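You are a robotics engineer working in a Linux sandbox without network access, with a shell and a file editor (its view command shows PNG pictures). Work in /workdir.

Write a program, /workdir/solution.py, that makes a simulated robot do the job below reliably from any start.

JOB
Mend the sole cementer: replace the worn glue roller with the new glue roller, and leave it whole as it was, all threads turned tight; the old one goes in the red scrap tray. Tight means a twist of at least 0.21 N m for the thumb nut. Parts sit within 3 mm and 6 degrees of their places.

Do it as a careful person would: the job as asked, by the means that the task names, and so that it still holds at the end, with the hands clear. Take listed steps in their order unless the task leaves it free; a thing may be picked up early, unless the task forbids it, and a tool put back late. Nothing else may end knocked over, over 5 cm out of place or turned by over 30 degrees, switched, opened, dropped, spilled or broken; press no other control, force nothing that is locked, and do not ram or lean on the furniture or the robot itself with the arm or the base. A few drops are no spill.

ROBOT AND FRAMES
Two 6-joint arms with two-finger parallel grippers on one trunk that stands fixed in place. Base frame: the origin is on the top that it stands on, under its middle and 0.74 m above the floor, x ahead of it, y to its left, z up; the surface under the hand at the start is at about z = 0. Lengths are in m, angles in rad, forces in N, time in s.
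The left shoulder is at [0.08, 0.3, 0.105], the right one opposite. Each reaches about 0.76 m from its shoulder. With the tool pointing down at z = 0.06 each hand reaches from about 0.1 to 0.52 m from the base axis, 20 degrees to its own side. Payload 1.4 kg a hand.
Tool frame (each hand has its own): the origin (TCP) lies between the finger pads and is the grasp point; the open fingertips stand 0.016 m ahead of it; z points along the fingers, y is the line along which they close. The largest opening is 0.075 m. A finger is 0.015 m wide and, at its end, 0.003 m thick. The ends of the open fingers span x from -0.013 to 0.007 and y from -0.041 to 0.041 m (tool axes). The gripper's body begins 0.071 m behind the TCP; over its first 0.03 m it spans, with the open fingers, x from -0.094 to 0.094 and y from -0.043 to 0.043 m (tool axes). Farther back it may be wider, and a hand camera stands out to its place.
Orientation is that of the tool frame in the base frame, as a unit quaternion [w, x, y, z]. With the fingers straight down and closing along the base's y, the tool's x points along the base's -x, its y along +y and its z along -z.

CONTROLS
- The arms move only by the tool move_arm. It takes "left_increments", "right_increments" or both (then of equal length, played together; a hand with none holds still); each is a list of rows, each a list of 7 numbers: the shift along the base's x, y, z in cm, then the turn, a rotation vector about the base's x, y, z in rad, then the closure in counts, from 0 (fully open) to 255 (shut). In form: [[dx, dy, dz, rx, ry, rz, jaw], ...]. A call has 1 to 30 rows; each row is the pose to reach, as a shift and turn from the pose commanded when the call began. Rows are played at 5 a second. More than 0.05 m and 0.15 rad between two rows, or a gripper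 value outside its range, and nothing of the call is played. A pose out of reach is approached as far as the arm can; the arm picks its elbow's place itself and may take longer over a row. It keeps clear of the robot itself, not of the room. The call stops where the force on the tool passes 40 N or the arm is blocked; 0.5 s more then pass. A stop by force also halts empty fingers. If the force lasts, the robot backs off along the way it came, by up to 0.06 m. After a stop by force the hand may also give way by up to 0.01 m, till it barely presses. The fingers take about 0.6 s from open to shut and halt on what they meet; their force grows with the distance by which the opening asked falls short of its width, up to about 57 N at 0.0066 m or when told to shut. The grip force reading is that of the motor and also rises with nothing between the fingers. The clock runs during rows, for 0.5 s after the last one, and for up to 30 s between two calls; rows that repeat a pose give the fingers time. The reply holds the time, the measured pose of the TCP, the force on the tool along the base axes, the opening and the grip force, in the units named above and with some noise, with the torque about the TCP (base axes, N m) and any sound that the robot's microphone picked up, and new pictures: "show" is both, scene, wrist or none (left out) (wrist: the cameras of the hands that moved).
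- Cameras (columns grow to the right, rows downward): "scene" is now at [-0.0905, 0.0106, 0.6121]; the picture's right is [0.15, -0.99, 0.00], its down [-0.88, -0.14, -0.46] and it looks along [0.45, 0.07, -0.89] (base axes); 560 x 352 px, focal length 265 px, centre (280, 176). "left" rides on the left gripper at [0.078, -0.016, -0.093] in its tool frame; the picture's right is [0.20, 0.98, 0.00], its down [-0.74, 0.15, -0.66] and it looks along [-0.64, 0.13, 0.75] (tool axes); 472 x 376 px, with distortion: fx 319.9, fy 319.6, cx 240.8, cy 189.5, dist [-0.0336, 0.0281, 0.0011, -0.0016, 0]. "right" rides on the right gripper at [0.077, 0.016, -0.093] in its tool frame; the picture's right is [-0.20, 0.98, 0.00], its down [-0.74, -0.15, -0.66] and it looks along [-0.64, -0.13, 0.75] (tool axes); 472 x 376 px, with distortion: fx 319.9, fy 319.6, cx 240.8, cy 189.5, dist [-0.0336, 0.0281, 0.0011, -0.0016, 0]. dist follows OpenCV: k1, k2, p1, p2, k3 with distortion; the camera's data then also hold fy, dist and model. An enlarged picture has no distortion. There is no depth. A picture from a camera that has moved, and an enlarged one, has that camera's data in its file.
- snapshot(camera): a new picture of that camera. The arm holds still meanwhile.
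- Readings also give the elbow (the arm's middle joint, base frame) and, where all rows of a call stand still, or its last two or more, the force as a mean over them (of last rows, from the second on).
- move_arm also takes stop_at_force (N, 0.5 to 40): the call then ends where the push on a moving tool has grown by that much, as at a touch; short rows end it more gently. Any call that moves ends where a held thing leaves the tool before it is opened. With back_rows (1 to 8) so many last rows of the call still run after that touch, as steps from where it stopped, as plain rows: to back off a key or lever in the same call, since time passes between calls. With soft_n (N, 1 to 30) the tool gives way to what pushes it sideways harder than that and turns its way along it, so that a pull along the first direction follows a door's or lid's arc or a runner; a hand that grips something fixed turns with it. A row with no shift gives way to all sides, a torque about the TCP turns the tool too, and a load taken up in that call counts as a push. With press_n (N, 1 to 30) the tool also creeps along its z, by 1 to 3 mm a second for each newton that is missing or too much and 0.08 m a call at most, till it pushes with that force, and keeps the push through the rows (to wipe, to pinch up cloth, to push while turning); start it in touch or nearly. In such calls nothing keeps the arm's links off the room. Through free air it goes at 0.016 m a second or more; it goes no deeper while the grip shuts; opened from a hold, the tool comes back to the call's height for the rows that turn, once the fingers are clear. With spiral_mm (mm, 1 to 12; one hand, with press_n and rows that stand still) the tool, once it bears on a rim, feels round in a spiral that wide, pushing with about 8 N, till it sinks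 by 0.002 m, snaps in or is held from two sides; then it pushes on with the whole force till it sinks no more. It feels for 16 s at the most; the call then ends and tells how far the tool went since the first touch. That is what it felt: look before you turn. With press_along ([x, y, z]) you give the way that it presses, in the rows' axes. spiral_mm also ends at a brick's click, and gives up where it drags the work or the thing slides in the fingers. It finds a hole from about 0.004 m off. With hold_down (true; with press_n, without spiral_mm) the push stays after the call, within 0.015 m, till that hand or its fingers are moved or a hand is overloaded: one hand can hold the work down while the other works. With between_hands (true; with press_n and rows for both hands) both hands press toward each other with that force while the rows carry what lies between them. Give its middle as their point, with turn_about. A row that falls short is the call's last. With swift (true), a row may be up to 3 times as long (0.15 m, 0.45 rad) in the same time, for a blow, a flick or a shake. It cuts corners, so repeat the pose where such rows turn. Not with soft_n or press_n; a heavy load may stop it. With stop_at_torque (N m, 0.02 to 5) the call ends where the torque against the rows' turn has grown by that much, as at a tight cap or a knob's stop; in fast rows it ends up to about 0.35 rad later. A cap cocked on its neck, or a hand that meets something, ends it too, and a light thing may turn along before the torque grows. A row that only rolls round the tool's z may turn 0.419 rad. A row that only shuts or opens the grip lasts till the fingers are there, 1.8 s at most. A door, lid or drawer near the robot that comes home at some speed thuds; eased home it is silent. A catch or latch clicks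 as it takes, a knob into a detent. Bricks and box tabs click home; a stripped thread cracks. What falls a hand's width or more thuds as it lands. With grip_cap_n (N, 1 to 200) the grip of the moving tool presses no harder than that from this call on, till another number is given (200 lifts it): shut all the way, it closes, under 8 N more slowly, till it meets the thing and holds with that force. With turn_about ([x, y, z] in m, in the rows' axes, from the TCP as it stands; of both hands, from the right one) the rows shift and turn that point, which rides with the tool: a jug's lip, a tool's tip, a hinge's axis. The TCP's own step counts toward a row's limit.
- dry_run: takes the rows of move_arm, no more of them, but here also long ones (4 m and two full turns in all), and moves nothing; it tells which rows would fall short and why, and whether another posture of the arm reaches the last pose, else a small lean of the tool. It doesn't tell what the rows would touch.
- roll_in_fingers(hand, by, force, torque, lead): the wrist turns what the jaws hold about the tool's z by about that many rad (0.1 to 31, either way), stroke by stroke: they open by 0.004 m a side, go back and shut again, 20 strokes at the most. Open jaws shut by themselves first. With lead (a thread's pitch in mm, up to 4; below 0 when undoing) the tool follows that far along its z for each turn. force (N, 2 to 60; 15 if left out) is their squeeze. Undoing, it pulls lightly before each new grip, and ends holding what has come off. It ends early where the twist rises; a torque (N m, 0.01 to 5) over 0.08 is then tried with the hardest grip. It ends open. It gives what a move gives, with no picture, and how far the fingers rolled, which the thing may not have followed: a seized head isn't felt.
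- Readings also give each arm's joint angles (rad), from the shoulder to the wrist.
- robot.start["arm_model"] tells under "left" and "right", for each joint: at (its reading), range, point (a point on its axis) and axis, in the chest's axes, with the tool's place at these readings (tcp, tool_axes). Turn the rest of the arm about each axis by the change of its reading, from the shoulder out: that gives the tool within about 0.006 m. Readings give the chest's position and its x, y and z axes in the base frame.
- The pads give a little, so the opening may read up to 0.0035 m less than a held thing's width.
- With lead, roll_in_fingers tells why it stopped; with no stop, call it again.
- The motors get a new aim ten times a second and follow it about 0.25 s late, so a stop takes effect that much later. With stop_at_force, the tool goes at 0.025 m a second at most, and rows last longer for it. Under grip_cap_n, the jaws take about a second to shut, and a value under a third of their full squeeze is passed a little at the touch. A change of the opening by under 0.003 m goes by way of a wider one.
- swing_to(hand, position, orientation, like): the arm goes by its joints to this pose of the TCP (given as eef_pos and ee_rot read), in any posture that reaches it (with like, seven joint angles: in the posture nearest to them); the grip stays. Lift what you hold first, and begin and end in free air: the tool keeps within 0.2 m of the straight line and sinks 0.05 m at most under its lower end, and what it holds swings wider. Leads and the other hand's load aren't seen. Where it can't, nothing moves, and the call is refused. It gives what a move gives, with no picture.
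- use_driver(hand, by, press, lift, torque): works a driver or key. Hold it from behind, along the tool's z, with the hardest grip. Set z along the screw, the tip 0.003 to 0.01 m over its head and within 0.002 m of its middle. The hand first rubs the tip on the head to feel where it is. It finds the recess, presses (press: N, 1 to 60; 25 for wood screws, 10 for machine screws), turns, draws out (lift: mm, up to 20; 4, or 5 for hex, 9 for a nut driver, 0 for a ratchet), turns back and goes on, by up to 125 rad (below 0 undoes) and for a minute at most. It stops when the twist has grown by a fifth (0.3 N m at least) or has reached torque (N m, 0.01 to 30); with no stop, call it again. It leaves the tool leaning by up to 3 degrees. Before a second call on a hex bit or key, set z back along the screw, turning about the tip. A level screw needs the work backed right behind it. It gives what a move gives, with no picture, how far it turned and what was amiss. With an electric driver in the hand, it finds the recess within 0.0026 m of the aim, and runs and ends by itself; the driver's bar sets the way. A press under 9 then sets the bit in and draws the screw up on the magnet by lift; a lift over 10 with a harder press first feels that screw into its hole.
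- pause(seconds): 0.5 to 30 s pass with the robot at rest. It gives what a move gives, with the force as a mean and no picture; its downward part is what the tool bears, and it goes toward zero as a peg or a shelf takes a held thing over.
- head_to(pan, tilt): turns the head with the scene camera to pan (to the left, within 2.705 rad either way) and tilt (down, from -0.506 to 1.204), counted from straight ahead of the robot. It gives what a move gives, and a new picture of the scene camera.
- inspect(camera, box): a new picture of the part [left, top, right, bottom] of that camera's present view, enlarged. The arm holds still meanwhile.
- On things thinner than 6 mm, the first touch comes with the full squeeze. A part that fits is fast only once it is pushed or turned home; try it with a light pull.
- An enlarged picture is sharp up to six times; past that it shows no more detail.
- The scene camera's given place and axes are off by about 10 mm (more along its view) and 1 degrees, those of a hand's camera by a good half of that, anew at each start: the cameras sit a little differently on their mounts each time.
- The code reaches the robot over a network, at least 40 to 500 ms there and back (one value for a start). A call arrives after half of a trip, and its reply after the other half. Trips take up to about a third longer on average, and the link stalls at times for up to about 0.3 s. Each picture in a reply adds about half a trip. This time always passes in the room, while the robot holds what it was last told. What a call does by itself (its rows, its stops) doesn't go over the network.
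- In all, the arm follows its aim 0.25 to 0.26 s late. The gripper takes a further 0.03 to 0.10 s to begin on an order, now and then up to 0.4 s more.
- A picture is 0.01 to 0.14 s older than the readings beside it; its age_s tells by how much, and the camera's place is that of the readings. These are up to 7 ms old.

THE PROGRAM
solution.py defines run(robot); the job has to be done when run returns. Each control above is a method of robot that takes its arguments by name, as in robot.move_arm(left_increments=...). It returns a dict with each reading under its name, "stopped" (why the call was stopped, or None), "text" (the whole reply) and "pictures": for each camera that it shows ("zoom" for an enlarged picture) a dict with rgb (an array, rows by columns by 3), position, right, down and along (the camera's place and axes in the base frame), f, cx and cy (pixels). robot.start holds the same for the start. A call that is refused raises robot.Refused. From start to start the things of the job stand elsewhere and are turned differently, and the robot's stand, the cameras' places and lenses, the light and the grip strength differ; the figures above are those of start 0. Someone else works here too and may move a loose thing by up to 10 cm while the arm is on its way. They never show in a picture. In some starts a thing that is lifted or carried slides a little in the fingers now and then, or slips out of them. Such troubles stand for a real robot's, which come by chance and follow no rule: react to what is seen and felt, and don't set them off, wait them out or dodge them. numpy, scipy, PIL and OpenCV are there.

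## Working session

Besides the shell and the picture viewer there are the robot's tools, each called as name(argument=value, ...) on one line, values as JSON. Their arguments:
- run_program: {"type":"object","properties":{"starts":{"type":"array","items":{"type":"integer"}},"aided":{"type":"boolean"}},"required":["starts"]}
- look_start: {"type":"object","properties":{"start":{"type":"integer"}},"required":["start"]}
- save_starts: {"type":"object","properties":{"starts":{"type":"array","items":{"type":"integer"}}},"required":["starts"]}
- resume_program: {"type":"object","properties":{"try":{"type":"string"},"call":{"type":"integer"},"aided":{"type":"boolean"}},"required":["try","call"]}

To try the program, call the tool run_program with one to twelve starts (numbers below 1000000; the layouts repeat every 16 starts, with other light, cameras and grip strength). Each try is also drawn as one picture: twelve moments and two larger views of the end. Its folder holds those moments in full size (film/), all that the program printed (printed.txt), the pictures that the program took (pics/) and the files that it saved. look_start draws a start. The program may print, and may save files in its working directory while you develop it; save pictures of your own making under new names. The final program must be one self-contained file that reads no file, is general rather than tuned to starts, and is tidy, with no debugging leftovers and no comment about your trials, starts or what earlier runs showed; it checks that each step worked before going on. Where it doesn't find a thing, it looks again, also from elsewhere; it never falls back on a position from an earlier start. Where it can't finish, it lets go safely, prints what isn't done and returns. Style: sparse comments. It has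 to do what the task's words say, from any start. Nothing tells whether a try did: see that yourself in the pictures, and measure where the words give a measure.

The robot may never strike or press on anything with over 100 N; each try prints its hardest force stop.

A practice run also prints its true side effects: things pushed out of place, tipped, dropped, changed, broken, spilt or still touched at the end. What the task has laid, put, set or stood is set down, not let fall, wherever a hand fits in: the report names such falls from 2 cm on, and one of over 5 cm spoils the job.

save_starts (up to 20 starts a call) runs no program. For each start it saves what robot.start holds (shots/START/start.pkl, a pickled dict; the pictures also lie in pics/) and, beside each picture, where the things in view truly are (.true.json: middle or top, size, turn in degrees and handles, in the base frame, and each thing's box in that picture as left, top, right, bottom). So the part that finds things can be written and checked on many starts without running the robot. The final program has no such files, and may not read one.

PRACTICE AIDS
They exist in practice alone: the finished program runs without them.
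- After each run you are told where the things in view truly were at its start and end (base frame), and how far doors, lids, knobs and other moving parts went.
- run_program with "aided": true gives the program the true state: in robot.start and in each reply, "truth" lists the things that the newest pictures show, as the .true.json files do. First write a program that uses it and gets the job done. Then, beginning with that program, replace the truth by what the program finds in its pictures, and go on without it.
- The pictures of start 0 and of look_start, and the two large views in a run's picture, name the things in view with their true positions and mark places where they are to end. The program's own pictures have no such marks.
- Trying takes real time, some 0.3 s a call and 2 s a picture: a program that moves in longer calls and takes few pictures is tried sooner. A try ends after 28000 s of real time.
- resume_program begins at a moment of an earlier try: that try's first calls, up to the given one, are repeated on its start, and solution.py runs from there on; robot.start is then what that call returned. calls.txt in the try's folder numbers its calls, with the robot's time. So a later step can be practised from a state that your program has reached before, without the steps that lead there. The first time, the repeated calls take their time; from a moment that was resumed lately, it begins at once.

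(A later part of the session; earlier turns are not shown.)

```bash
cd /workdir && cat src/e_world.py
```

```text
# ---------------------------------------------------------------- looking

def colour_mask(view, colour):
    r, g, b = np.moveaxis(view.rgb + 5, -1, 0)
    grey = (r < 1.4 * b) & (g < 1.12 * r) & (b < 1.3 * r)
    level = np.median(r)
    return dict(green=(g > 1.25 * r) & (g > 1.1 * b), red=(r > 2.4 * g) & (g < 1.5 * b),
                orange=(r > 1.85 * g) & (g > 1.7 * b), brass=(g > 2.6 * b) & (r < 2.2 * g),
                black=grey & (r < 0.6 * level), plate=grey & (r > 0.8 * level), paper=grey & (r > 0.8 * level),
                steel=grey & (r > 0.6 * level))[colour].astype(np.uint8)


Patch = namedtuple("Patch", "oddness view ray mark")


class Bench:
    """What is known of the things on the bench, and the ways to look at them."""

    def __init__(self, robot):
        self.link = Link(robot)
        left, right = self.arms = [Arm(self.link, name) for name in ("left", "right")]
        self.worn, self.new = GlueRoller("worn", left, (172, 130)), GlueRoller("new", right, (-30, -235))
        self.nuts = [Nut(left, (170, -50)), Nut(right, (170, -145))]
        self.upper = [Block(right, (172, -235)), Block(left, (172, 40)), PressureRoller(right, (0, -235)),
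                      Plate(left, (100, -3)), *self.nuts]
        self.frame = Thing("sole cementer", FRAME, [("green", (37, 20, 12), 170)],
                           riders=[(part.shape, part.seat) for part in (self.worn, *self.upper)])
        self.cradle = Thing("cradle", CRADLE, [("orange", (0, 0, 30), 68)], riders=[(self.new.shape, pose(Z * 0.03))])
        self.tray = Thing("scrap tray", TRAY, [("red", (0, 0, 15), 155)], twofold=True)
        self.leaflet = Thing("leaflet", LEAFLET, [("paper", (0, 0, 0), 300)], lies=[turn(Y * 54 * DEG) @ -Z])
        self.stand = Thing("robot", STAND, T=np.eye(4))
        self.loose = [self.tray, self.worn, self.new, *self.upper]
        self.parts = [self.frame, self.cradle, self.leaflet, self.stand, *self.loose]
        self.head_error = np.eye(4)
        self.wide = View(robot.start["pictures"]["scene"])

    def known(self, without=()):
        for arm in self.arms:
            if arm.load:
                arm.load.T = arm.T @ arm.load.held
        return [thing for thing in self.parts if thing.T is not None and thing not in without]

    def bodies(self, without=()):
        return [(thing.shape, thing.T) for thing in self.known(without)]

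    def home(self, part):
        return self.frame.T @ part.seat

    def misfit(self, part):
        """How far a part is from its seat, in the machine's axes."""
        return gap(part.aligned(inv(self.frame.T) @ part.T, part.seat), part.seat)

    def head_view(self, picture):
        view = View(picture)
        view.T = view.read @ self.head_error
        view.hidden = view.cover([cloud for arm in self.arms for cloud in arm.limbs()])
        return view

    def face(self, point):
        way = point - self.wide.eye
        pan, tilt = np.arctan2(way[1], way[0]), min(np.arctan2(-way[2], norm(way[:2])), 1.2)
        self.wide = self.head_view(self.link.call("head_to", pan=float(pan), tilt=float(tilt))["pictures"]["scene"])
        return self.wide

    def closeup(self, points, margin=1.1):
        pixels, size = self.wide.project(points), self.wide.size
        half = size / 2 * np.clip((np.ptp(pixels, axis=0) * margin / size).max(), 1 / 6, 1)
        middle = np.clip((pixels.min(0) + pixels.max(0)) / 2, half, size - half)
        box = [int(round(edge)) for edge in (*(middle - half), *(middle + half))]
        return self.head_view(self.link.call("inspect", camera="scene", box=box)["pictures"]["zoom"])

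    def hand_view(self, arm):
        view = View(self.link.call("snapshot", camera=arm.name)["pictures"][arm.name])
        view.T = arm.mount
        root = np.r_[FINGER[[0, 12]], [(-75, 2, -62), (6, 45, -62)]]
        pieces = FINGER[3:9], FINGER[[1, 3, 8, 10]], FINGER[[0, 1, 10, 11]], FINGER[[0, 11, 12]], root
        clouds = [points * MM for piece in pieces for points in fingers(arm.width, np.r_[piece, piece * [1, 0, 1]])]
        view.hidden = view.cover([*clouds, list(product((-0.1, 0), (-0.1, 0.1), [-0.064]))], 3)
        view.T = arm.T @ arm.mount
        return view

    def calibrate_mount(self, arm):
        """Tell from the fingers' silhouettes how the camera sits on the hand."""
        view = View(self.link.call("snapshot", camera=arm.name)["pictures"][arm.name])
        view.T = stated = inv(arm.read_pose()) @ view.read
        shape = [Outline("black", points) for points in fingers(arm.width)]
        fit = Fit([view], [(shape, np.eye(4))], stated, spread([3.5, 3.5, 7], 0.4))
        arm.mount = inv(fit.motion) @ stated
        note("mount", arm.name, fit.match, fit.motion)
        return fit.match > 0.65

    def landmarks(self, but=None):
        """The bodies of the frame and of the parts that sit in it, and those of all else."""
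        machine = [self.frame] + [part for part in self.loose if part.seated and part is not but]
        return [(part.shape, part.T) for part in machine], self.bodies(machine)

    def sight(self, arm):
        """Take a picture with the hand camera and correct the arm's pose by the machine in it."""
        view, T = self.hand_view(arm), arm.T
        bodies, others = self.landmarks()
        for width in (1.3, 2, 3):
            fit = Fit([view], bodies, pose(T[:3, 3]), width ** 2 * (arm.doubt() + np.diag(spread(1, 0.3) ** 2)), others)
            if fit.match > 0.5 and fit.count > 40:
                arm.learn(inv(fit.motion) @ T, fit.covariance)
                view.T = inv(fit.motion) @ view.T
                break
        note("sight", f"{arm.name} n={fit.count:.0f} w={width} sd={np.sqrt(np.diag(fit.covariance))[:3].max()/MM:.1f}", fit.match, pose(-fit.step[:3], turn(-fit.step[3:])), view, bodies, others)
        return view

    def watch(self, part):
        """A close view from the head of a part at the machine, set right by the machine in it."""
        view = self.closeup(np.r_[apply(part.T, part.corners), apply(self.frame.T, self.frame.corners)], 1.05)
        bodies, others = self.landmarks(part)
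        fit = Fit([view], bodies, self.frame.T, spread(1, 0.15), others, search=False)
        view.T = inv(fit.motion) @ view.T
        note("watch", "", fit.match, pose(fit.step[:3], turn(fit.step[3:])))
        return view

    def measure(self, thing, views, doubt):
        """Fit a thing to the views; tell whether it was there."""
        others, fit = self.bodies([thing]), None
        for width in (1, 3):
            again = Fit(views, [(thing.shape, thing.T)], pose(thing.T[:3, 3], self.frame.T[:3, :3]), width * doubt, others)
            if not fit or again.match > fit.match + 0.05:
                fit = again
            if fit.match > 0.75:
                break
        found = fit.match > 0.42 and fit.count > 8
        for view in views:
            note("measure", f"{thing.name} n={fit.count:.0f}", fit.match, pose(fit.step[:3], turn(fit.step[3:])), view, [(thing.shape, fit.motion @ thing.T)], others)
        if found:
            thing.T = thing.aligned(fit.motion @ thing.T, thing.T)
            for arm in self.arms:
                if arm.load is thing:
                    thing.held = inv(arm.T) @ thing.T
        check(self, thing)
        return found or fit.expected < 12

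    def expect(self, thing, views, doubt):
        if not self.measure(thing, views, doubt):
            raise Trouble(f"the {thing.name} is not where it was")

    def patches(self, view, thing):
        """Patches of a thing's colours that nothing known accounts for."""
        found = []
        for mark in thing.marks:
            colour, _, size = mark
            alike = [apply(T, solid.corners()) for shape, T in self.bodies([thing]) for solid in shape
                     if solid.colour == "paper" or norm(tint(COLOURS[solid.colour]) - tint(COLOURS[colour])) < 0.15]
            mask = colour_mask(view, colour) & (1 - view.hidden) & (1 - view.cover(alike, 3))
            _, _, stats, centres = cv2.connectedComponentsWithStats(cv2.morphologyEx(mask, cv2.MORPH_CLOSE, np.ones((5, 5))))
            for area, centre, spot in list(zip(stats[:, 4], centres, view.on_plane(centres, 0.03)))[1:]:
                oddness = abs(np.log(area / (size * MM * view.f / norm(spot - view.eye)) ** 2))
                if oddness < 2.2 and abs(spot[0] - 0.25) < 0.4 and abs(spot[1]) < 0.65:
                    far = 0 if thing.last is None else norm(spot[:2] - thing.last[:2, 3]) / 0.2
                    found.append(Patch(oddness + far, view, view.rays(centre)[0], mark))
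        return found

    def guesses(self, view, thing, patch, down, ground, others):
        """Poses of a thing at rest that put its mark on a patch, with how well their edges fit."""
        _, middle, size = patch.mark
        line = view.eye + np.outer((np.arange(0.19, 0, -0.003) - view.eye[2]) / patch.ray[2], patch.ray)
        points = np.r_[thing.corners, thing.surface[::len(thing.surface) // 300 + 1]] - np.multiply(middle, MM)
        yaws = np.arange(-90, 90, 12) if thing.twofold else np.arange(-180, 180, 12)
        if thing.axis is not None and abs(thing.axis @ down) > 0.99:
            yaws = [0]
        for yaw in yaws:
            R = turn(Z * (yaw * DEG + (yaw_of(thing.last) if thing.twofold and thing.last is not None else 0))) @ swing(down, -Z)
            clear = ground.headroom(line[:, None] + points @ R.T) > 0.0015
            for point in line[1:][clear[:-1] & ~clear[1:]]:
                T = pose(point - R @ middle * MM, R)
                trace = Trace(view, thing.bodies(T), others)
                if len(trace.points) > 10:
                    tries = RNG.standard_normal((500, 6)) * spread([2 + size / 8, 2 + size / 8, 0], [3, 3, 5])
                    scores = trace.scores(pose(point), tries, 4) / (trace.weight[:260].sum() + 10)
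                    step = tries[scores.argmax()]
                    yield scores.max(), thing.aligned(pose(point + step[:3], turn(step[3:])) @ pose(-point) @ T, T)

    def find(self, view, thing, patch):
        """The pose of a thing that best explains a patch, with its match."""
        others, ground = self.bodies([thing]), Relief(self.known([thing]))
        results = [(0, None)]
        for down in thing.attitudes():
            guesses = sorted(self.guesses(view, thing, patch, down, ground, others), key=lambda guess: -guess[0])
            for _, T in guesses[:3]:
                fit = Fit([view], thing.bodies(T), pose(T[:3, 3]), spread([6, 6, 5], 5), others)
                results.append((fit.count / (fit.expected + 10), thing.aligned(fit.motion @ T, T)))
        match, T = max(results, key=lambda result: result[0])
        note("find", f"{thing.name} odd={patch.oddness:.1f}", match, T, view, thing.bodies(T) if T is not None else None, others)
        return match, T
```

```bash
cd /workdir && cat tmp/src_v1/f_job.py
```

```text
# ---------------------------------------------------------------- handling

def extents(bodies):
    corners = [apply(T, solid.corners()) for shape, T in bodies for solid in shape]
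    return np.array([points.min(0) for points in corners]), np.array([points.max(0) for points in corners])


def hump(values):
    """The lowest profile over the values that only rises and then only falls."""
    return np.minimum(np.maximum.accumulate(values), np.maximum.accumulate(values[::-1])[::-1])


class Mechanic(Bench):
    """Takes parts out of the machine and puts them back."""

    PITCH = 1.25 * MM

    def headroom(self, arm, T, obstacles):
        """How far the hand and its load, at T, are above whatever is under them."""
        low, high = extents([(hand(arm.width), T)] + ([(arm.load.shape, T @ arm.load.held)] if arm.load else []))
        over = ((low[:, None] < obstacles[1] + 0.012) & (high[:, None] > obstacles[0] - 0.012))[..., :2].all(-1)
        return (low[:, 2] - (over * obstacles[1][:, 2]).max(1)).min()

    def travel(self, arm, goal, opening=None, clearance=0.012):
        """Go to above a pose, over everything in between, leaning the hand where the height needs it."""
        obstacles = extents(self.bodies([arm.load]))
        way = arm.sweep(goal)
        tips = np.zeros(len(way))
        for _ in range(14):
            path = [arm.tipped(T, tip) for T, tip in zip(way, tips)]
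            heights = hump([T[2, 3] + max(0, clearance - self.headroom(arm, T, obstacles)) for T in path])
            path = [shifted(T, Z * (height - T[2, 3])) for T, height in zip(path, heights)]
            short = np.array([not arm.reaches(T) for T in path])
            if not short.any():
                say("travel", arm.name, "top %.0f tip %.0f %.0f %.0f" % (heights.max() / MM, tips[0] / DEG, tips.max() / DEG, tips[-1] / DEG))
                return arm.move(*path, opening=opening)
            tips = hump(tips + short * 3 * DEG)
        raise Trouble(f"a place is out of the {arm.name} arm's reach")

    def rest(self, arm):
        self.travel(arm, pose(arm.shoulder * [1, 1, 0] + (0.22, 0.03 * arm.side, 0.17), hand_down(0, 10 * DEG)))

    def get_bearings(self, arm):
        """Look at the machine from three sides to learn how far the arm's readings are off."""
        self.calibrate_mount(arm)
        middle = self.frame.T[:3, 3]
        for aside, swing in ((0, -20), (0.03, 35), (-0.04, -50)):
            heading = arm.bearing(middle) + arm.side * swing * DEG
            place = middle + turn(Z * arm.bearing(middle)) @ (-0.035, -arm.side * aside, 0.2)
            self.travel(arm, pose(place, hand_down(heading, 15 * DEG)), clearance=0.02 if arm.sightings else 0.045)
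            self.sight(arm)
        if len(arm.sightings) < 2:
            raise Trouble(f"the {arm.name} hand's camera does not find the machine")

    def grasp(self, arm, part):
        return part.grasp(-np.pi / 2 * (1 if part in self.blocks else arm.side))

    def reach_for(self, arm, part):
        """Bring the open fingers round a part."""
        grasp = self.grasp(arm, part)
        self.travel(arm, part.T @ grasp, opening=part.width + 0.018)
        view = self.sight(arm)
        if not part.seated:
            self.measure(part, [view], spread([8, 8, 3], [2, 2, 8]))
            self.travel(arm, part.T @ grasp)
            self.measure(part, [self.sight(arm)], spread([3, 3, 2], [2, 2, 3]))
        goal = part.T @ grasp
        above = shifted(goal, Z * min(0.02, arm.T[2, 3] - goal[2, 3]))
        arm.move(above, goal, pace=0.015)
        self.sight(arm)
        arm.settle(goal, [part.pad])

    def take(self, arm, part):
        self.reach_for(arm, part)
        self.seize(arm, part)
        seated, part.seated = part.seated, False
        arm.load, part.held = part, inv(arm.T) @ part.T
        self.lift(arm, part.depth + 0.004 if seated else 0.05 if part is self.new else 0.015)
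        self.measure(part, [self.sight(arm)] + ([self.watch(part)] if seated else []), spread(2, 3))

    def seize(self, arm, part):
        arm.grip(0)
        say("seized", part.name, arm.width, arm.reading("gripper_force"))
        if not -0.0045 < arm.width - part.width < 0.003:
            say("WIDTH?")

    def lift(self, arm, height):
        start = arm.T
        for rise in np.linspace(0, height, int(height / 0.02) + 2)[1:]:
            arm.move(shifted(start, Z * rise), pace=0.008, touch=True)
            say("lift", mmdeg(gap(arm.T, shifted(start, Z * rise))), arm.reading("contact_force"), arm.width)

    def set_down(self, arm, T):
        part = arm.load
        goal = T @ inv(part.held)
        self.travel(arm, goal)
        self.measure(part, [self.sight(arm)], spread(1, 2))
        goal = T @ inv(part.held)
        arm.move(shifted(goal, Z * 0.008), pace=0.015)
        arm.settle(shifted(goal, Z * 0.006), within=1.5 * MM, tries=2)
        for sink in np.arange(0.003, 0.025, 0.003):
            arm.move(shifted(goal, -Z * sink), pace=0.004, touch=True)
            say("down", sink, mmdeg(gap(arm.T, goal)), arm.reading("contact_force"))
            if arm.T[2, 3] - goal[2, 3] + sink > 0.003:
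                break
        self.let_go(arm)

    def let_go(self, arm):
        part = arm.load
        arm.move(arm.T, touch=True)
        part.T, arm.load = arm.T @ part.held, None
        arm.grip(part.width + 0.016)
        self.travel(arm, arm.T)
        self.measure(part, [self.sight(arm)], spread(3, 3))

    def lag(self, arm, goal):
        """How far the highest corner of the load has stayed above its place."""
        corners = apply(arm.load.held, arm.load.corners)
        return (apply(arm.T, corners) - apply(goal, corners))[:, 2].max()

    def wiggle(self, arm, goal, radius):
        angles = np.arange(1, 19) * np.pi / 3
        path = [nudged(goal, np.r_[np.cos(a), np.sin(a), 0, 0, 0, 3 * np.sin(1.5 * a)] * radius * a / angles[-1])
                for a in angles]
        arm.move(*path, goal, touch=True)

    def line_up(self, arm):
        """Hold the load just above the way into its seat; give the tool's pose for the seat."""
        part = arm.load
        self.travel(arm, self.home(part) @ inv(part.held))
        self.measure(part, [self.sight(arm), self.watch(part)], spread(3, 4))
        hover = shifted(self.home(part) @ inv(part.held), Z * (part.depth + 0.007))
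        arm.settle(shifted(hover, Z * (arm.T[2, 3] - hover[2, 3] - 0.004)), apply(part.held, part.corners), 2 * MM)
        arm.move(hover, pace=0.01)
        self.measure(part, [self.sight(arm), self.watch(part)], spread(1, 1))
        return self.home(part) @ inv(part.held)

    def insert(self, arm):
        part = arm.load
        for attempt in range(12):
            if attempt % 4 == 0:
                seat = self.line_up(arm)
            aim = shifted(seat, np.r_[RNG.normal(0, 0.1 * attempt * MM, 2), 0])
            arm.move(shifted(aim, Z * (part.depth + 0.003)), pace=0.004)
            arm.settle(shifted(aim, Z * (part.depth + 0.0025)), apply(part.held, part.corners))
            say("hover", mmdeg(gap(arm.T @ part.held, self.home(part))))
            if self.push(arm, shifted(aim, Z * (part.depth - 0.008)), 0.005):
                break
        else:
            raise Trouble(f"the {part.name} does not go into its place")
        for height in np.linspace(part.depth - 0.008, -0.003, int(part.depth / 0.015) + 2)[1:]:
            if not self.push(arm, shifted(seat, Z * height), 0.0055):
                if height > 0:
                    raise Trouble(f"the {part.name} jams")
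                arm.grip(part.width + 0.016)
                arm.move(shifted(seat, Z * height), touch=True)
                say("open", mmdeg(gap(arm.T, seat)), arm.reading("contact_force"), arm.reading("ft_torque") * 100)
        self.let_go(arm)
        self.measure(part, [self.sight(arm), self.watch(part)], spread(2, 2))
        part.seated = True

    def push(self, arm, goal, allowed):
        arm.move(goal, pace=0.004, touch=True)
        say("push %.1f" % (self.lag(arm, goal) / MM), mmdeg(gap(arm.T @ arm.load.held, self.home(arm.load))), arm.reading("contact_force"))
        if self.lag(arm, goal) > allowed:
            self.wiggle(arm, shifted(goal, Z * (self.lag(arm, goal) - 0.004)), 0.004)
            arm.move(goal, pace=0.004, touch=True)
            say("wiggled %.1f" % (self.lag(arm, goal) / MM), mmdeg(gap(arm.T @ arm.load.held, self.home(arm.load))), arm.reading("contact_force"))
        return self.lag(arm, goal) <= allowed

    def stroke(self, arm, nut, end, rise=0.0, step=0.125, **options):
        """Swing the hand about the stud to a heading, counted from the arm's own bearing."""
        grasp = self.grasp(arm, nut)
        if arm.load:
            grasp = inv(nut.aligned(nut.held, inv(grasp)))
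        T = shifted(self.home(nut), Z * (nut.slack + rise))
        start = yaw_of(arm.T @ inv(T @ grasp))
        headings = np.linspace(start, end, int(abs(end - start) / step) + 2)[1:]
        return arm.follow([T @ pose(rotation=turn(Z * heading)) @ grasp for heading in headings], **options)

    def comes_off(self, arm, nut, heading):
        """Pull lightly at a gripped nut."""
        level = arm.T[2, 3]
        self.stroke(arm, nut, heading, 0.008, touch=True)
        say("pull %.1f" % ((arm.T[2, 3] - level) / MM), arm.width, arm.reading("contact_force"))
        return (arm.T @ nut.held)[2, 3] - self.home(nut)[2, 3] - nut.slack > 0.005

    def orient(self, arm, nut):
        """Give the nut's seat the spin at which the wrist is in the middle of its range."""
        spin = arm.bearing(self.home(nut)[:3, 3]) + arm.side * np.pi / 2 - yaw_of(self.frame.T)
        nut.seat = pose(nut.seat[:3, 3], turn(Z * spin))

    def unscrew(self, arm, nut):
        self.orient(arm, nut)
        nut.T = self.home(nut)
        self.reach_for(arm, nut)
        swing, nut.slack = 88 * DEG, 0
        for count in range(40):
            self.stroke(arm, nut, -swing, step=0.25, swift=True)
            if count % 4 == 0:
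                self.sight(arm)
                self.stroke(arm, nut, -swing)
            self.seize(arm, nut)
            nut.held = inv(arm.T) @ shifted(self.home(nut), Z * nut.slack)
            self.stroke(arm, nut, swing, 0.002, touch=True)
            nut.slack = min(nut.slack + 0.95 * self.PITCH * swing / np.pi, 0.0075)
            if count >= 10:
                if self.comes_off(arm, nut, swing):
                    break
                self.stroke(arm, nut, swing, touch=True)
            arm.grip(0.042)
        say("strokes", count + 1)
        nut.seated, arm.load = False, nut
        nut.held = nut.aligned(nut.held, inv(self.grasp(arm, nut)))

    def screw_on(self, arm):
        nut = arm.load
        swing = 88 * DEG
        self.orient(arm, nut)
        for attempt in range(5):
            seat = self.line_up(arm)
            nut.slack = 0.0075
            arm.settle(shifted(seat, Z * (nut.depth + 0.0025)), [nut.pad])
            say("hover", mmdeg(gap(arm.T @ nut.held, self.home(nut))))
            self.push(arm, shifted(seat, Z * (nut.slack - 0.002)), 0.0035)
            self.stroke(arm, nut, -swing, -0.003, touch=True)
            say("turned", mmdeg(gap(arm.T @ nut.held, self.home(nut))), arm.reading("ft_torque") * 100)
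            self.sight(arm); check(self, nut)
            if not self.comes_off(arm, nut, -swing):
                break
        else:
            raise Trouble("the thumb nut does not take the thread")
        self.stroke(arm, nut, -swing, touch=True)
        arm.load, nut.T = None, self.home(nut)
        for count in range(25):
            nut.slack = max(nut.slack - 0.95 * self.PITCH * swing / np.pi, 0)
            nut.T = shifted(self.home(nut), Z * nut.slack)
            arm.grip(0.042)
            self.stroke(arm, nut, swing, step=0.25, swift=True)
            if count % 4 == 0:
                self.sight(arm); check(self, nut)
                self.stroke(arm, nut, swing)
            self.seize(arm, nut)
            if self.stroke(arm, nut, -swing, -0.001, touch=True, stop_at_torque=0.12)["stopped"] and self.tighten(arm, nut):
                break
        else:
            raise Trouble("the thumb nut does not come tight")
        say("strokes", count + 1)
        self.sight(arm); check(self, nut)
        arm.grip(0.042)
        self.stroke(arm, nut, 0, step=0.25, swift=True)
        nut.seated, nut.T = True, self.home(nut)

    def tighten(self, arm, nut):
        twists = [0]
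        for heading in np.arange(yaw_of(arm.T @ inv(self.home(nut) @ self.grasp(arm, nut))), -92 * DEG, -4 * DEG)[1:]:
            self.stroke(arm, nut, heading, -0.001, touch=True)
            twists.append(arm.reading("ft_torque")[2])
            say("twist %.0f" % (heading / DEG), twists[-1], "j6 %.1f" % (arm.lead[5] / DEG), arm.width)
            if min(twists[-2:]) > 0.42:
                return True
        return False

    def park(self, arm, part, x, y, floor=0):
        (self.unscrew if part in self.nuts else self.take)(arm, part)
        self.set_down(arm, part.resting(self.frame.T @ pose((x * MM, y * MM, 0), part.aligned(part.seat, np.eye(4))[:3, :3]), floor * MM))

    def scrap(self, arm, part):
        self.take(arm, part)
        self.lift(arm, 0.07)
        self.locate(self.tray, "red")
        ways = [part.resting(pose(self.tray.T[:3, 3], turn(Z * (yaw_of(self.tray.T) + flip))), 0.004) for flip in (0, np.pi)]
        T = min(ways, key=lambda T: abs(arm.joints_for(T @ inv(part.held), arm.zero)[5]))
        self.travel(arm, shifted(T @ inv(part.held), Z * 0.04))
        before = self.tray.T
        self.measure(self.tray, [self.sight(arm)], spread([10, 10, 3], [1, 1, 5]))
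        self.set_down(arm, self.tray.T @ inv(before) @ T)

    def mount(self, arm, part):
        self.take(arm, part)
        (self.screw_on if part in self.nuts else self.insert)(arm)

    def steps(self):
        left, right = self.arms
        return [(self.locate_machine,), (self.get_bearings, left), (self.park, left, self.nuts[0], 170, -50), (self.rest, left),
                (self.get_bearings, right), (self.park, right, self.nuts[1], 170, -145), (self.rest, right),
                (self.park, left, self.plate, 100, -2, 12), (self.rest, left),
                (self.park, right, self.pressure, 0, -235), (self.park, right, self.blocks[1], 172, -235), (self.rest, right),
                (self.park, left, self.blocks[0], 172, 40),
                (self.scrap, left, self.worn), (self.rest, left), (self.locate, self.new, "orange"), (self.mount, right, self.new),
                (self.mount, right, self.blocks[1]), (self.rest, right), (self.mount, left, self.blocks[0]), (self.rest, left),
                (self.mount, right, self.pressure), (self.rest, right), (self.mount, left, self.plate),
                (self.mount, left, self.nuts[0]), (self.rest, left), (self.mount, right, self.nuts[1]), (self.rest, right)]


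def run(robot):
    mechanic = Mechanic(robot)
    for step, *arguments in staged(mechanic, mechanic.steps()):
        step(*arguments)
```

```bash
cd /workdir && cat tmp/src_v1/e_world.py; cat tmp/src_v1/b_model.py | tail -25
```

```text
# ---------------------------------------------------------------- the bench

class Part:
    """A thing on the bench.

    seat is its pose in the machine's frame, held its pose in the tool's, and axis the one it is round about.
    The tool's point pad goes to its point handle, where it is width thick. depth is the way into its seat.
    """

    def __init__(self, name, shape, seat=None, axis=None, handle=(0, 0, 0), pad=(-4, 0, 8), lean=20, width=0, depth=0, weight=0):
        self.name, self.shape, self.seat, self.axis = name, shape, seat, axis
        self.handle, self.pad = np.array(handle) * MM, np.array(pad) * MM
        self.lean, self.width, self.depth = lean * DEG, width * MM, depth * MM
        self.weight, self.centroid = weight, np.mean([solid.centre for solid in shape[:3]], axis=0)
        self.T = self.held = None
        self.seated = False
        self.corners = np.vstack([solid.corners() for solid in shape])

    def resting(self, T, floor=0.0):
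        return shifted(T, Z * (floor - apply(T, self.corners)[:, 2].min()))

    def grasp(self, heading):
        """The tool's pose in the part's frame."""
        R = hand_down(heading, self.lean)
        return pose(self.handle - R @ self.pad, R)

    def aligned(self, T, like):
        """T spun about the part's own axis to come nearest to another pose."""
        if self.axis is None:
            return T
        a, b = like[:3, :3] @ self.axis, T[:3, :3] @ self.axis
        return pose(T[:3, 3], turn(unit(np.cross(a, b)) * np.arccos(np.clip(a @ b, -1, 1))) @ like[:3, :3])


def colour_mask(view, colour):
    r, g, b = np.moveaxis(view.rgb + 5, -1, 0)
    grey = (r < 1.4 * b) & (g < 1.12 * r) & (b < 1.3 * r)
    level = np.median(r)
    return dict(green=(g > 1.25 * r) & (g > 1.1 * b), red=(r > 2.4 * g) & (g < 1.5 * b),
                orange=(r > 1.85 * g) & (g > 1.7 * b), brass=(g > 2.6 * b) & (r < 2.2 * g),
                black=grey & (r < 0.6 * level), plate=grey & (r > 0.8 * level), steel=grey,
                worn=(g > 2 * b) & (r < 1.35 * g))[colour].astype(np.uint8)


class Bench:
    """What is known of the things on the bench, and the ways to look at them."""

    def __init__(self, robot):
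        self.link = Link(robot)
        self.left, self.right = self.arms = [Arm(self.link, name) for name in ("left", "right")]
        self.frame = Part("sole cementer", FRAME)
        self.nuts = [Part("thumb nut", NUT, pose((0.024 * j, 0.066 * j, 0.1335)), Z,
                          handle=(0, 0, 1), pad=(0, 0, 11), lean=6, width=29.5, depth=11) for j in SIDES]
        self.plate = Part("bridge plate", PLATE, pose((0, 0, 0.132)),
                          handle=(0, 0, 4), pad=(-3, 0, 10), lean=10, width=14, depth=19, weight=2)
        self.pressure = Part("pressure roller", PRESSURE_ROLLER, pose((0, 0, 0.098)), Y, width=34, depth=28, weight=4.3)
        self.blocks = [Part("gap block", BLOCK, pose((0, 0.084 * j, 0.094), np.diag([j, j, 1])),
                            handle=(0, 25, 13), pad=(-3, 0, 3), width=3, depth=54, weight=1.2) for j in SIDES]
        self.worn, self.new = (Part(f"{state} glue roller", glue_roller(colour), pose((0, 0, 0.052)), Y,
                                    width=44, depth=20, weight=3.9) for state, colour in (("worn", "worn"), ("new", "orange")))
        self.tray = Part("scrap tray", TRAY)
        self.stack = [self.worn, *self.blocks, self.pressure, self.plate, *self.nuts]
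        self.parts = [self.frame, *self.stack, self.new, self.tray]
        self.head_error = np.eye(4)

    def bodies(self, without=()):
        for arm in self.arms:
            if arm.load:
                arm.load.T = arm.T @ arm.load.held
        return [(part.shape, part.T) for part in self.parts if part.T is not None and part not in without]

    def home(self, part):
        return self.frame.T @ part.seat

    def machine(self):
        """The frame and the parts that sit in it."""
        return [self.frame] + [part for part in self.parts if part.seated]

    def overview(self, view=None):
        view = view or View(self.link.call("snapshot", camera="scene")["pictures"]["scene"])
        view.T = view.read @ self.head_error
        self.wide = view
        return view

    def face(self, point):
        way = point - self.wide.eye
        pan, tilt = np.arctan2(way[1], way[0]), min(np.arctan2(-way[2], norm(way[:2])), 1.2)
        return self.overview(View(self.link.call("head_to", pan=float(pan), tilt=float(tilt))["pictures"]["scene"]))

    def enlarge(self, camera, wide, points, margin=1.15):
        pixels = wide.project(points)
        half = wide.size / 2 * np.clip((np.ptp(pixels, axis=0) * margin / wide.size).max(), 1 / 6, 1)
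        middle = np.clip((pixels.min(0) + pixels.max(0)) / 2, half, wide.size - half)
        box = [int(round(edge)) for edge in (*(middle - half), *(middle + half))]
        view = View(self.link.call("inspect", camera=camera, box=box)["pictures"]["zoom"])
        view.T = view.read @ inv(wide.read) @ wide.T
        return view

    def closeup(self, points, margin=1.15):
        return self.enlarge("scene", self.wide, points, margin)

    def find(self, view, bodies, colour, others=(), near=None):
        """Search a view for bodies that lie about the origin; give the best match and their pose."""
        corners = np.vstack([apply(T, solid.corners()) for shape, T in bodies for solid in shape[:1]][:1])
        mask = cv2.morphologyEx(colour_mask(view, colour) & (1 - view.hidden), cv2.MORPH_CLOSE, np.ones((5, 5)))
        _, _, stats, centres = cv2.connectedComponentsWithStats(mask)
        spots = view.on_plane(centres, corners[:, 2].mean())
        full = np.prod(np.ptp(corners, axis=0)[:2]) * (view.f / norm(spots - view.eye)) ** 2
        odd = abs(np.log((stats[:, 4] + 1) / full))
        likely = (odd < 2.5) & (abs(spots[:, 0] - 0.27) < 0.3) & (abs(spots[:, 1]) < 0.65)
        if near is not None:
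            likely &= norm((spots - near)[:, :2]) < 0.2
        guesses = []
        span = 0.3 * np.ptp(corners, axis=0).max()
        shifts = np.array([(x, y, 0, 0, 0, 0) for x in stations(span, span / 11) for y in stations(span, span / 11)])
        for spot in spots[likely][np.argsort(odd[likely])[:5]]:
            for yaw in np.arange(0, 360, 10) * DEG:
                T = pose((spot - turn(Z * yaw) @ corners.mean(0)) * [1, 1, 0], turn(Z * yaw))
                trace = Trace(view, [(shape, T @ lie) for shape, lie in bodies], others)
                if len(trace.points) > 5:
                    scores = trace.scores(np.eye(4), shifts, 2) / (min(len(trace.points), 260) + 10)
                    guesses.append((scores.max(), nudged(T, shifts[scores.argmax()])))
        results = [(0, None)]
        for _, T in sorted(guesses, key=lambda guess: -guess[0])[:4]:
            fit = Fit([view], [(shape, T @ lie) for shape, lie in bodies], T, spread([6, 6, 5], [1, 1, 5]), others)
            results.append((fit.match, fit.motion @ T))
        return max(results, key=lambda result: result[0])

    def survey(self, part, bodies, colour):
        """Find a thing with the head camera, turning the head if need be."""
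        for point in (None, (0.25, 0, 0), (0.25, 0.3, 0), (0.25, -0.3, 0)):
            view = self.overview() if point is None else self.face(np.array(point))
            match, T = self.find(view, bodies, colour, self.bodies([part]))
            note("survey", part.name, match, T, view, [(shape, T @ lie) for shape, lie in bodies] if T is not None else None)
            if match > 0.4:
                return T
        raise Trouble(f"the {part.name} is nowhere to be seen")

    def locate_machine(self):
        """Find the machine and make its foot the world's level."""
        whole = [(FRAME, np.eye(4))] + [(part.shape, part.seat) for part in self.stack]
        T = self.survey(self.frame, whole, "green")
        self.face(apply(T, (0.03, 0, 0.03)) * [1, 0.5, 1])
        view = self.closeup(apply(T, self.frame.corners))
        fit = Fit([view], [(shape, T @ seat) for shape, seat in whole], T, spread(8, 1.5))
        if fit.match < 0.45:
            raise Trouble("the sole cementer does not look as expected")
        T = fit.motion @ T
        self.frame.T = pose(view.on_plane(view.project(T[:3, 3]), 0)[0], turn(Z * yaw_of(T)))
        self.head_error = inv(view.read) @ self.frame.T @ inv(T) @ view.T
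        self.overview(self.wide)
        for part in self.stack:
            part.T, part.seated = self.home(part), True
        note("machine", "", fit.match, self.frame.T)

    def locate(self, part, colour):
        """Find a loose thing with the head camera and tell from close by which way round it lies."""
        lie = part.resting(np.eye(4), 0.008 if part is self.new else 0)
        T = self.survey(part, [(part.shape, lie)], colour) @ lie
        view = self.closeup(apply(T, part.corners), 1.5)
        guesses = [T, T @ pose(rotation=turn(Z * np.pi))]
        fits = [Fit([view], [(part.shape, T)], T, spread([6, 8, 1], [0.5, 0.5, 5]), self.bodies([part])) for T in guesses]
        for fit, T in zip(fits, guesses):
            note("locate", part.name, fit.match, fit.motion @ T, view, [(part.shape, fit.motion @ T)])
        fit, T = max(zip(fits, guesses), key=lambda pair: pair[0].match)
        part.T = fit.motion @ T
        check(self, part)

    def hand_view(self, arm, reply=None):
        reply = reply or self.link.call("snapshot", camera=arm.name)
        return self.masked(arm, View(reply["pictures"][arm.name]))

    @staticmethod
    def masked(arm, view):
        view.T = arm.mount
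        root = np.r_[FINGER[[0, 12]], [(-75, 2, -62), (6, 45, -62)]]
        for piece in (FINGER[3:9], FINGER[[1, 3, 8, 10]], FINGER[[0, 1, 10, 11]], FINGER[[0, 11, 12]], root):
            for points in fingers(arm.width, np.r_[piece, piece * [1, 0, 1]]):
                view.hide(points * MM)
        view.hide([(x, y, -0.064) for x in (-0.1, 0) for y in (-0.1, 0.1)])
        view.hidden = cv2.dilate(view.hidden, np.ones((7, 7)))
        view.T = arm.T @ arm.mount
        return view

    def calibrate_mount(self, arm):
        """Tell from the fingers' silhouettes how the camera sits on the hand."""
        views = [View(self.link.call("snapshot", camera=arm.name)["pictures"][arm.name])]
        views[0].T = stated = inv(arm.read_pose()) @ views[0].read
        shape = [Outline("black", points) for points in fingers(arm.width)]
        fit = Fit(views, [(shape, np.eye(4))], stated, spread([3.5, 3.5, 7], 0.4))
        arm.mount = inv(fit.motion) @ stated
        note("mount", arm.name, fit.match, fit.motion)
        return fit.match > 0.65

    def sight(self, arm, reply=None):
        """Take a picture with the hand camera and correct the arm's pose by the machine in it."""
        view = self.hand_view(arm, reply)
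        machine = self.machine()
        bodies, others, T = [(part.shape, part.T) for part in machine], self.bodies(machine), arm.T
        view.match = 0
        for width in (1.3, 2, 3):
            fit = Fit([view], bodies, pose(T[:3, 3]), width ** 2 * (arm.doubt() + np.diag(spread(1, 0.3) ** 2)), others)
            if fit.match > 0.5 and fit.count > 40:
                arm.learn(inv(fit.motion) @ T, fit.covariance)
                view.T, view.match = inv(fit.motion) @ view.T, fit.match
                break
        note("sight", f"{arm.name} n={fit.count:.0f} w={width} sd={np.sqrt(np.diag(fit.covariance))[:3].max()/MM:.1f}", fit.match, pose(-fit.step[:3], turn(-fit.step[3:])), view, bodies, others)
        return view

    def watch(self, part):
        """A close view from the head of a part at the machine, set right by the machine in it."""
        view = self.closeup(np.r_[apply(part.T, part.corners), apply(self.frame.T, self.frame.corners)], 1.05)
        machine = [other for other in self.machine() if other is not part]
        fit = Fit([view], [(other.shape, other.T) for other in machine], self.frame.T, spread(1, 0.15),
                  self.bodies(machine) + [(hand(arm.width), arm.T) for arm in self.arms], search=False)
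        view.T = inv(fit.motion) @ view.T
        for arm in self.arms:
            for solid in hand(arm.width):
                view.hide(apply(arm.T, solid.corners()))
        note("watch", "", fit.match, pose(fit.step[:3], turn(fit.step[3:])))
        return view

    def measure(self, part, views, doubt):
        """Fit a part to the views; tell whether it was there."""
        others = self.bodies([part])
        fit = Fit(views, [(part.shape, part.T)], part.T @ pose(part.handle), doubt, others)
        found = fit.match > 0.45 and fit.count > 8
        for view in views:
            note("measure", f"{part.name} n={fit.count:.0f}", fit.match, pose(fit.step[:3], turn(fit.step[3:])), view, [(part.shape, fit.motion @ part.T)], others)
        if found:
            part.T = part.aligned(fit.motion @ part.T, part.T)
            for arm in self.arms:
                if arm.load is part:
                    part.held = inv(arm.T) @ part.T
        check(self, part)
        return found
        *[Box("red", (-55, 55), (j * 107, j * 110), (0, 35), bevel=1) for j in SIDES]]


def glue_roller(colour):
    return [Rod(colour, 1, (-50, 50), 22), Rod("steel", 1, (-58.5, 58.5), 11), Rod("steel", 1, (-75, 75), 8),
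            Rod("brass", 1, (75, 83), 10.3)]


# A finger's silhouette as the hand camera sees it, in tool axes with y from the pad outward.
FINGER = np.array([(-52.8, 2.0, -37), (-34.3, 1.0, -15), (-20.8, 0.2, 1), (-12.4, -0.1, 9), (-5.5, -0.4, 15),
                   (5.6, -0.7, 14.7), (5.6, 1.0, 14.7), (6.5, 2.0, 13), (5.0, 4.7, 5), (5.0, 6.3, -5),
                   (5.4, 7.8, -13), (5.2, 11.4, -21), (5.2, 17.2, -35)])


def fingers(width, points=FINGER):
    return [(points + [0, width / 2 / MM, 0]) * [1, side, 1] for side in SIDES]



def hand(width):
    """Boxes round the fingers, the gripper's body and the camera."""
    half = width / 2 / MM
    steps = [((-13, 7), 5, (8, 16)), ((-26, 7), 7, (-5, 8)), ((-40, 7), 12, (-21, -5)), ((-75, 7), 25, (-71, -21))]
    return [*[Box("black", x, (j * half, j * (half + thick)), z) for x, thick, z in steps for j in SIDES],
            Box("black", (-94, 10), (-50, 50), (-120, -71)), Box("black", (63, 93), (-31, 31), (-115, -85))]
```

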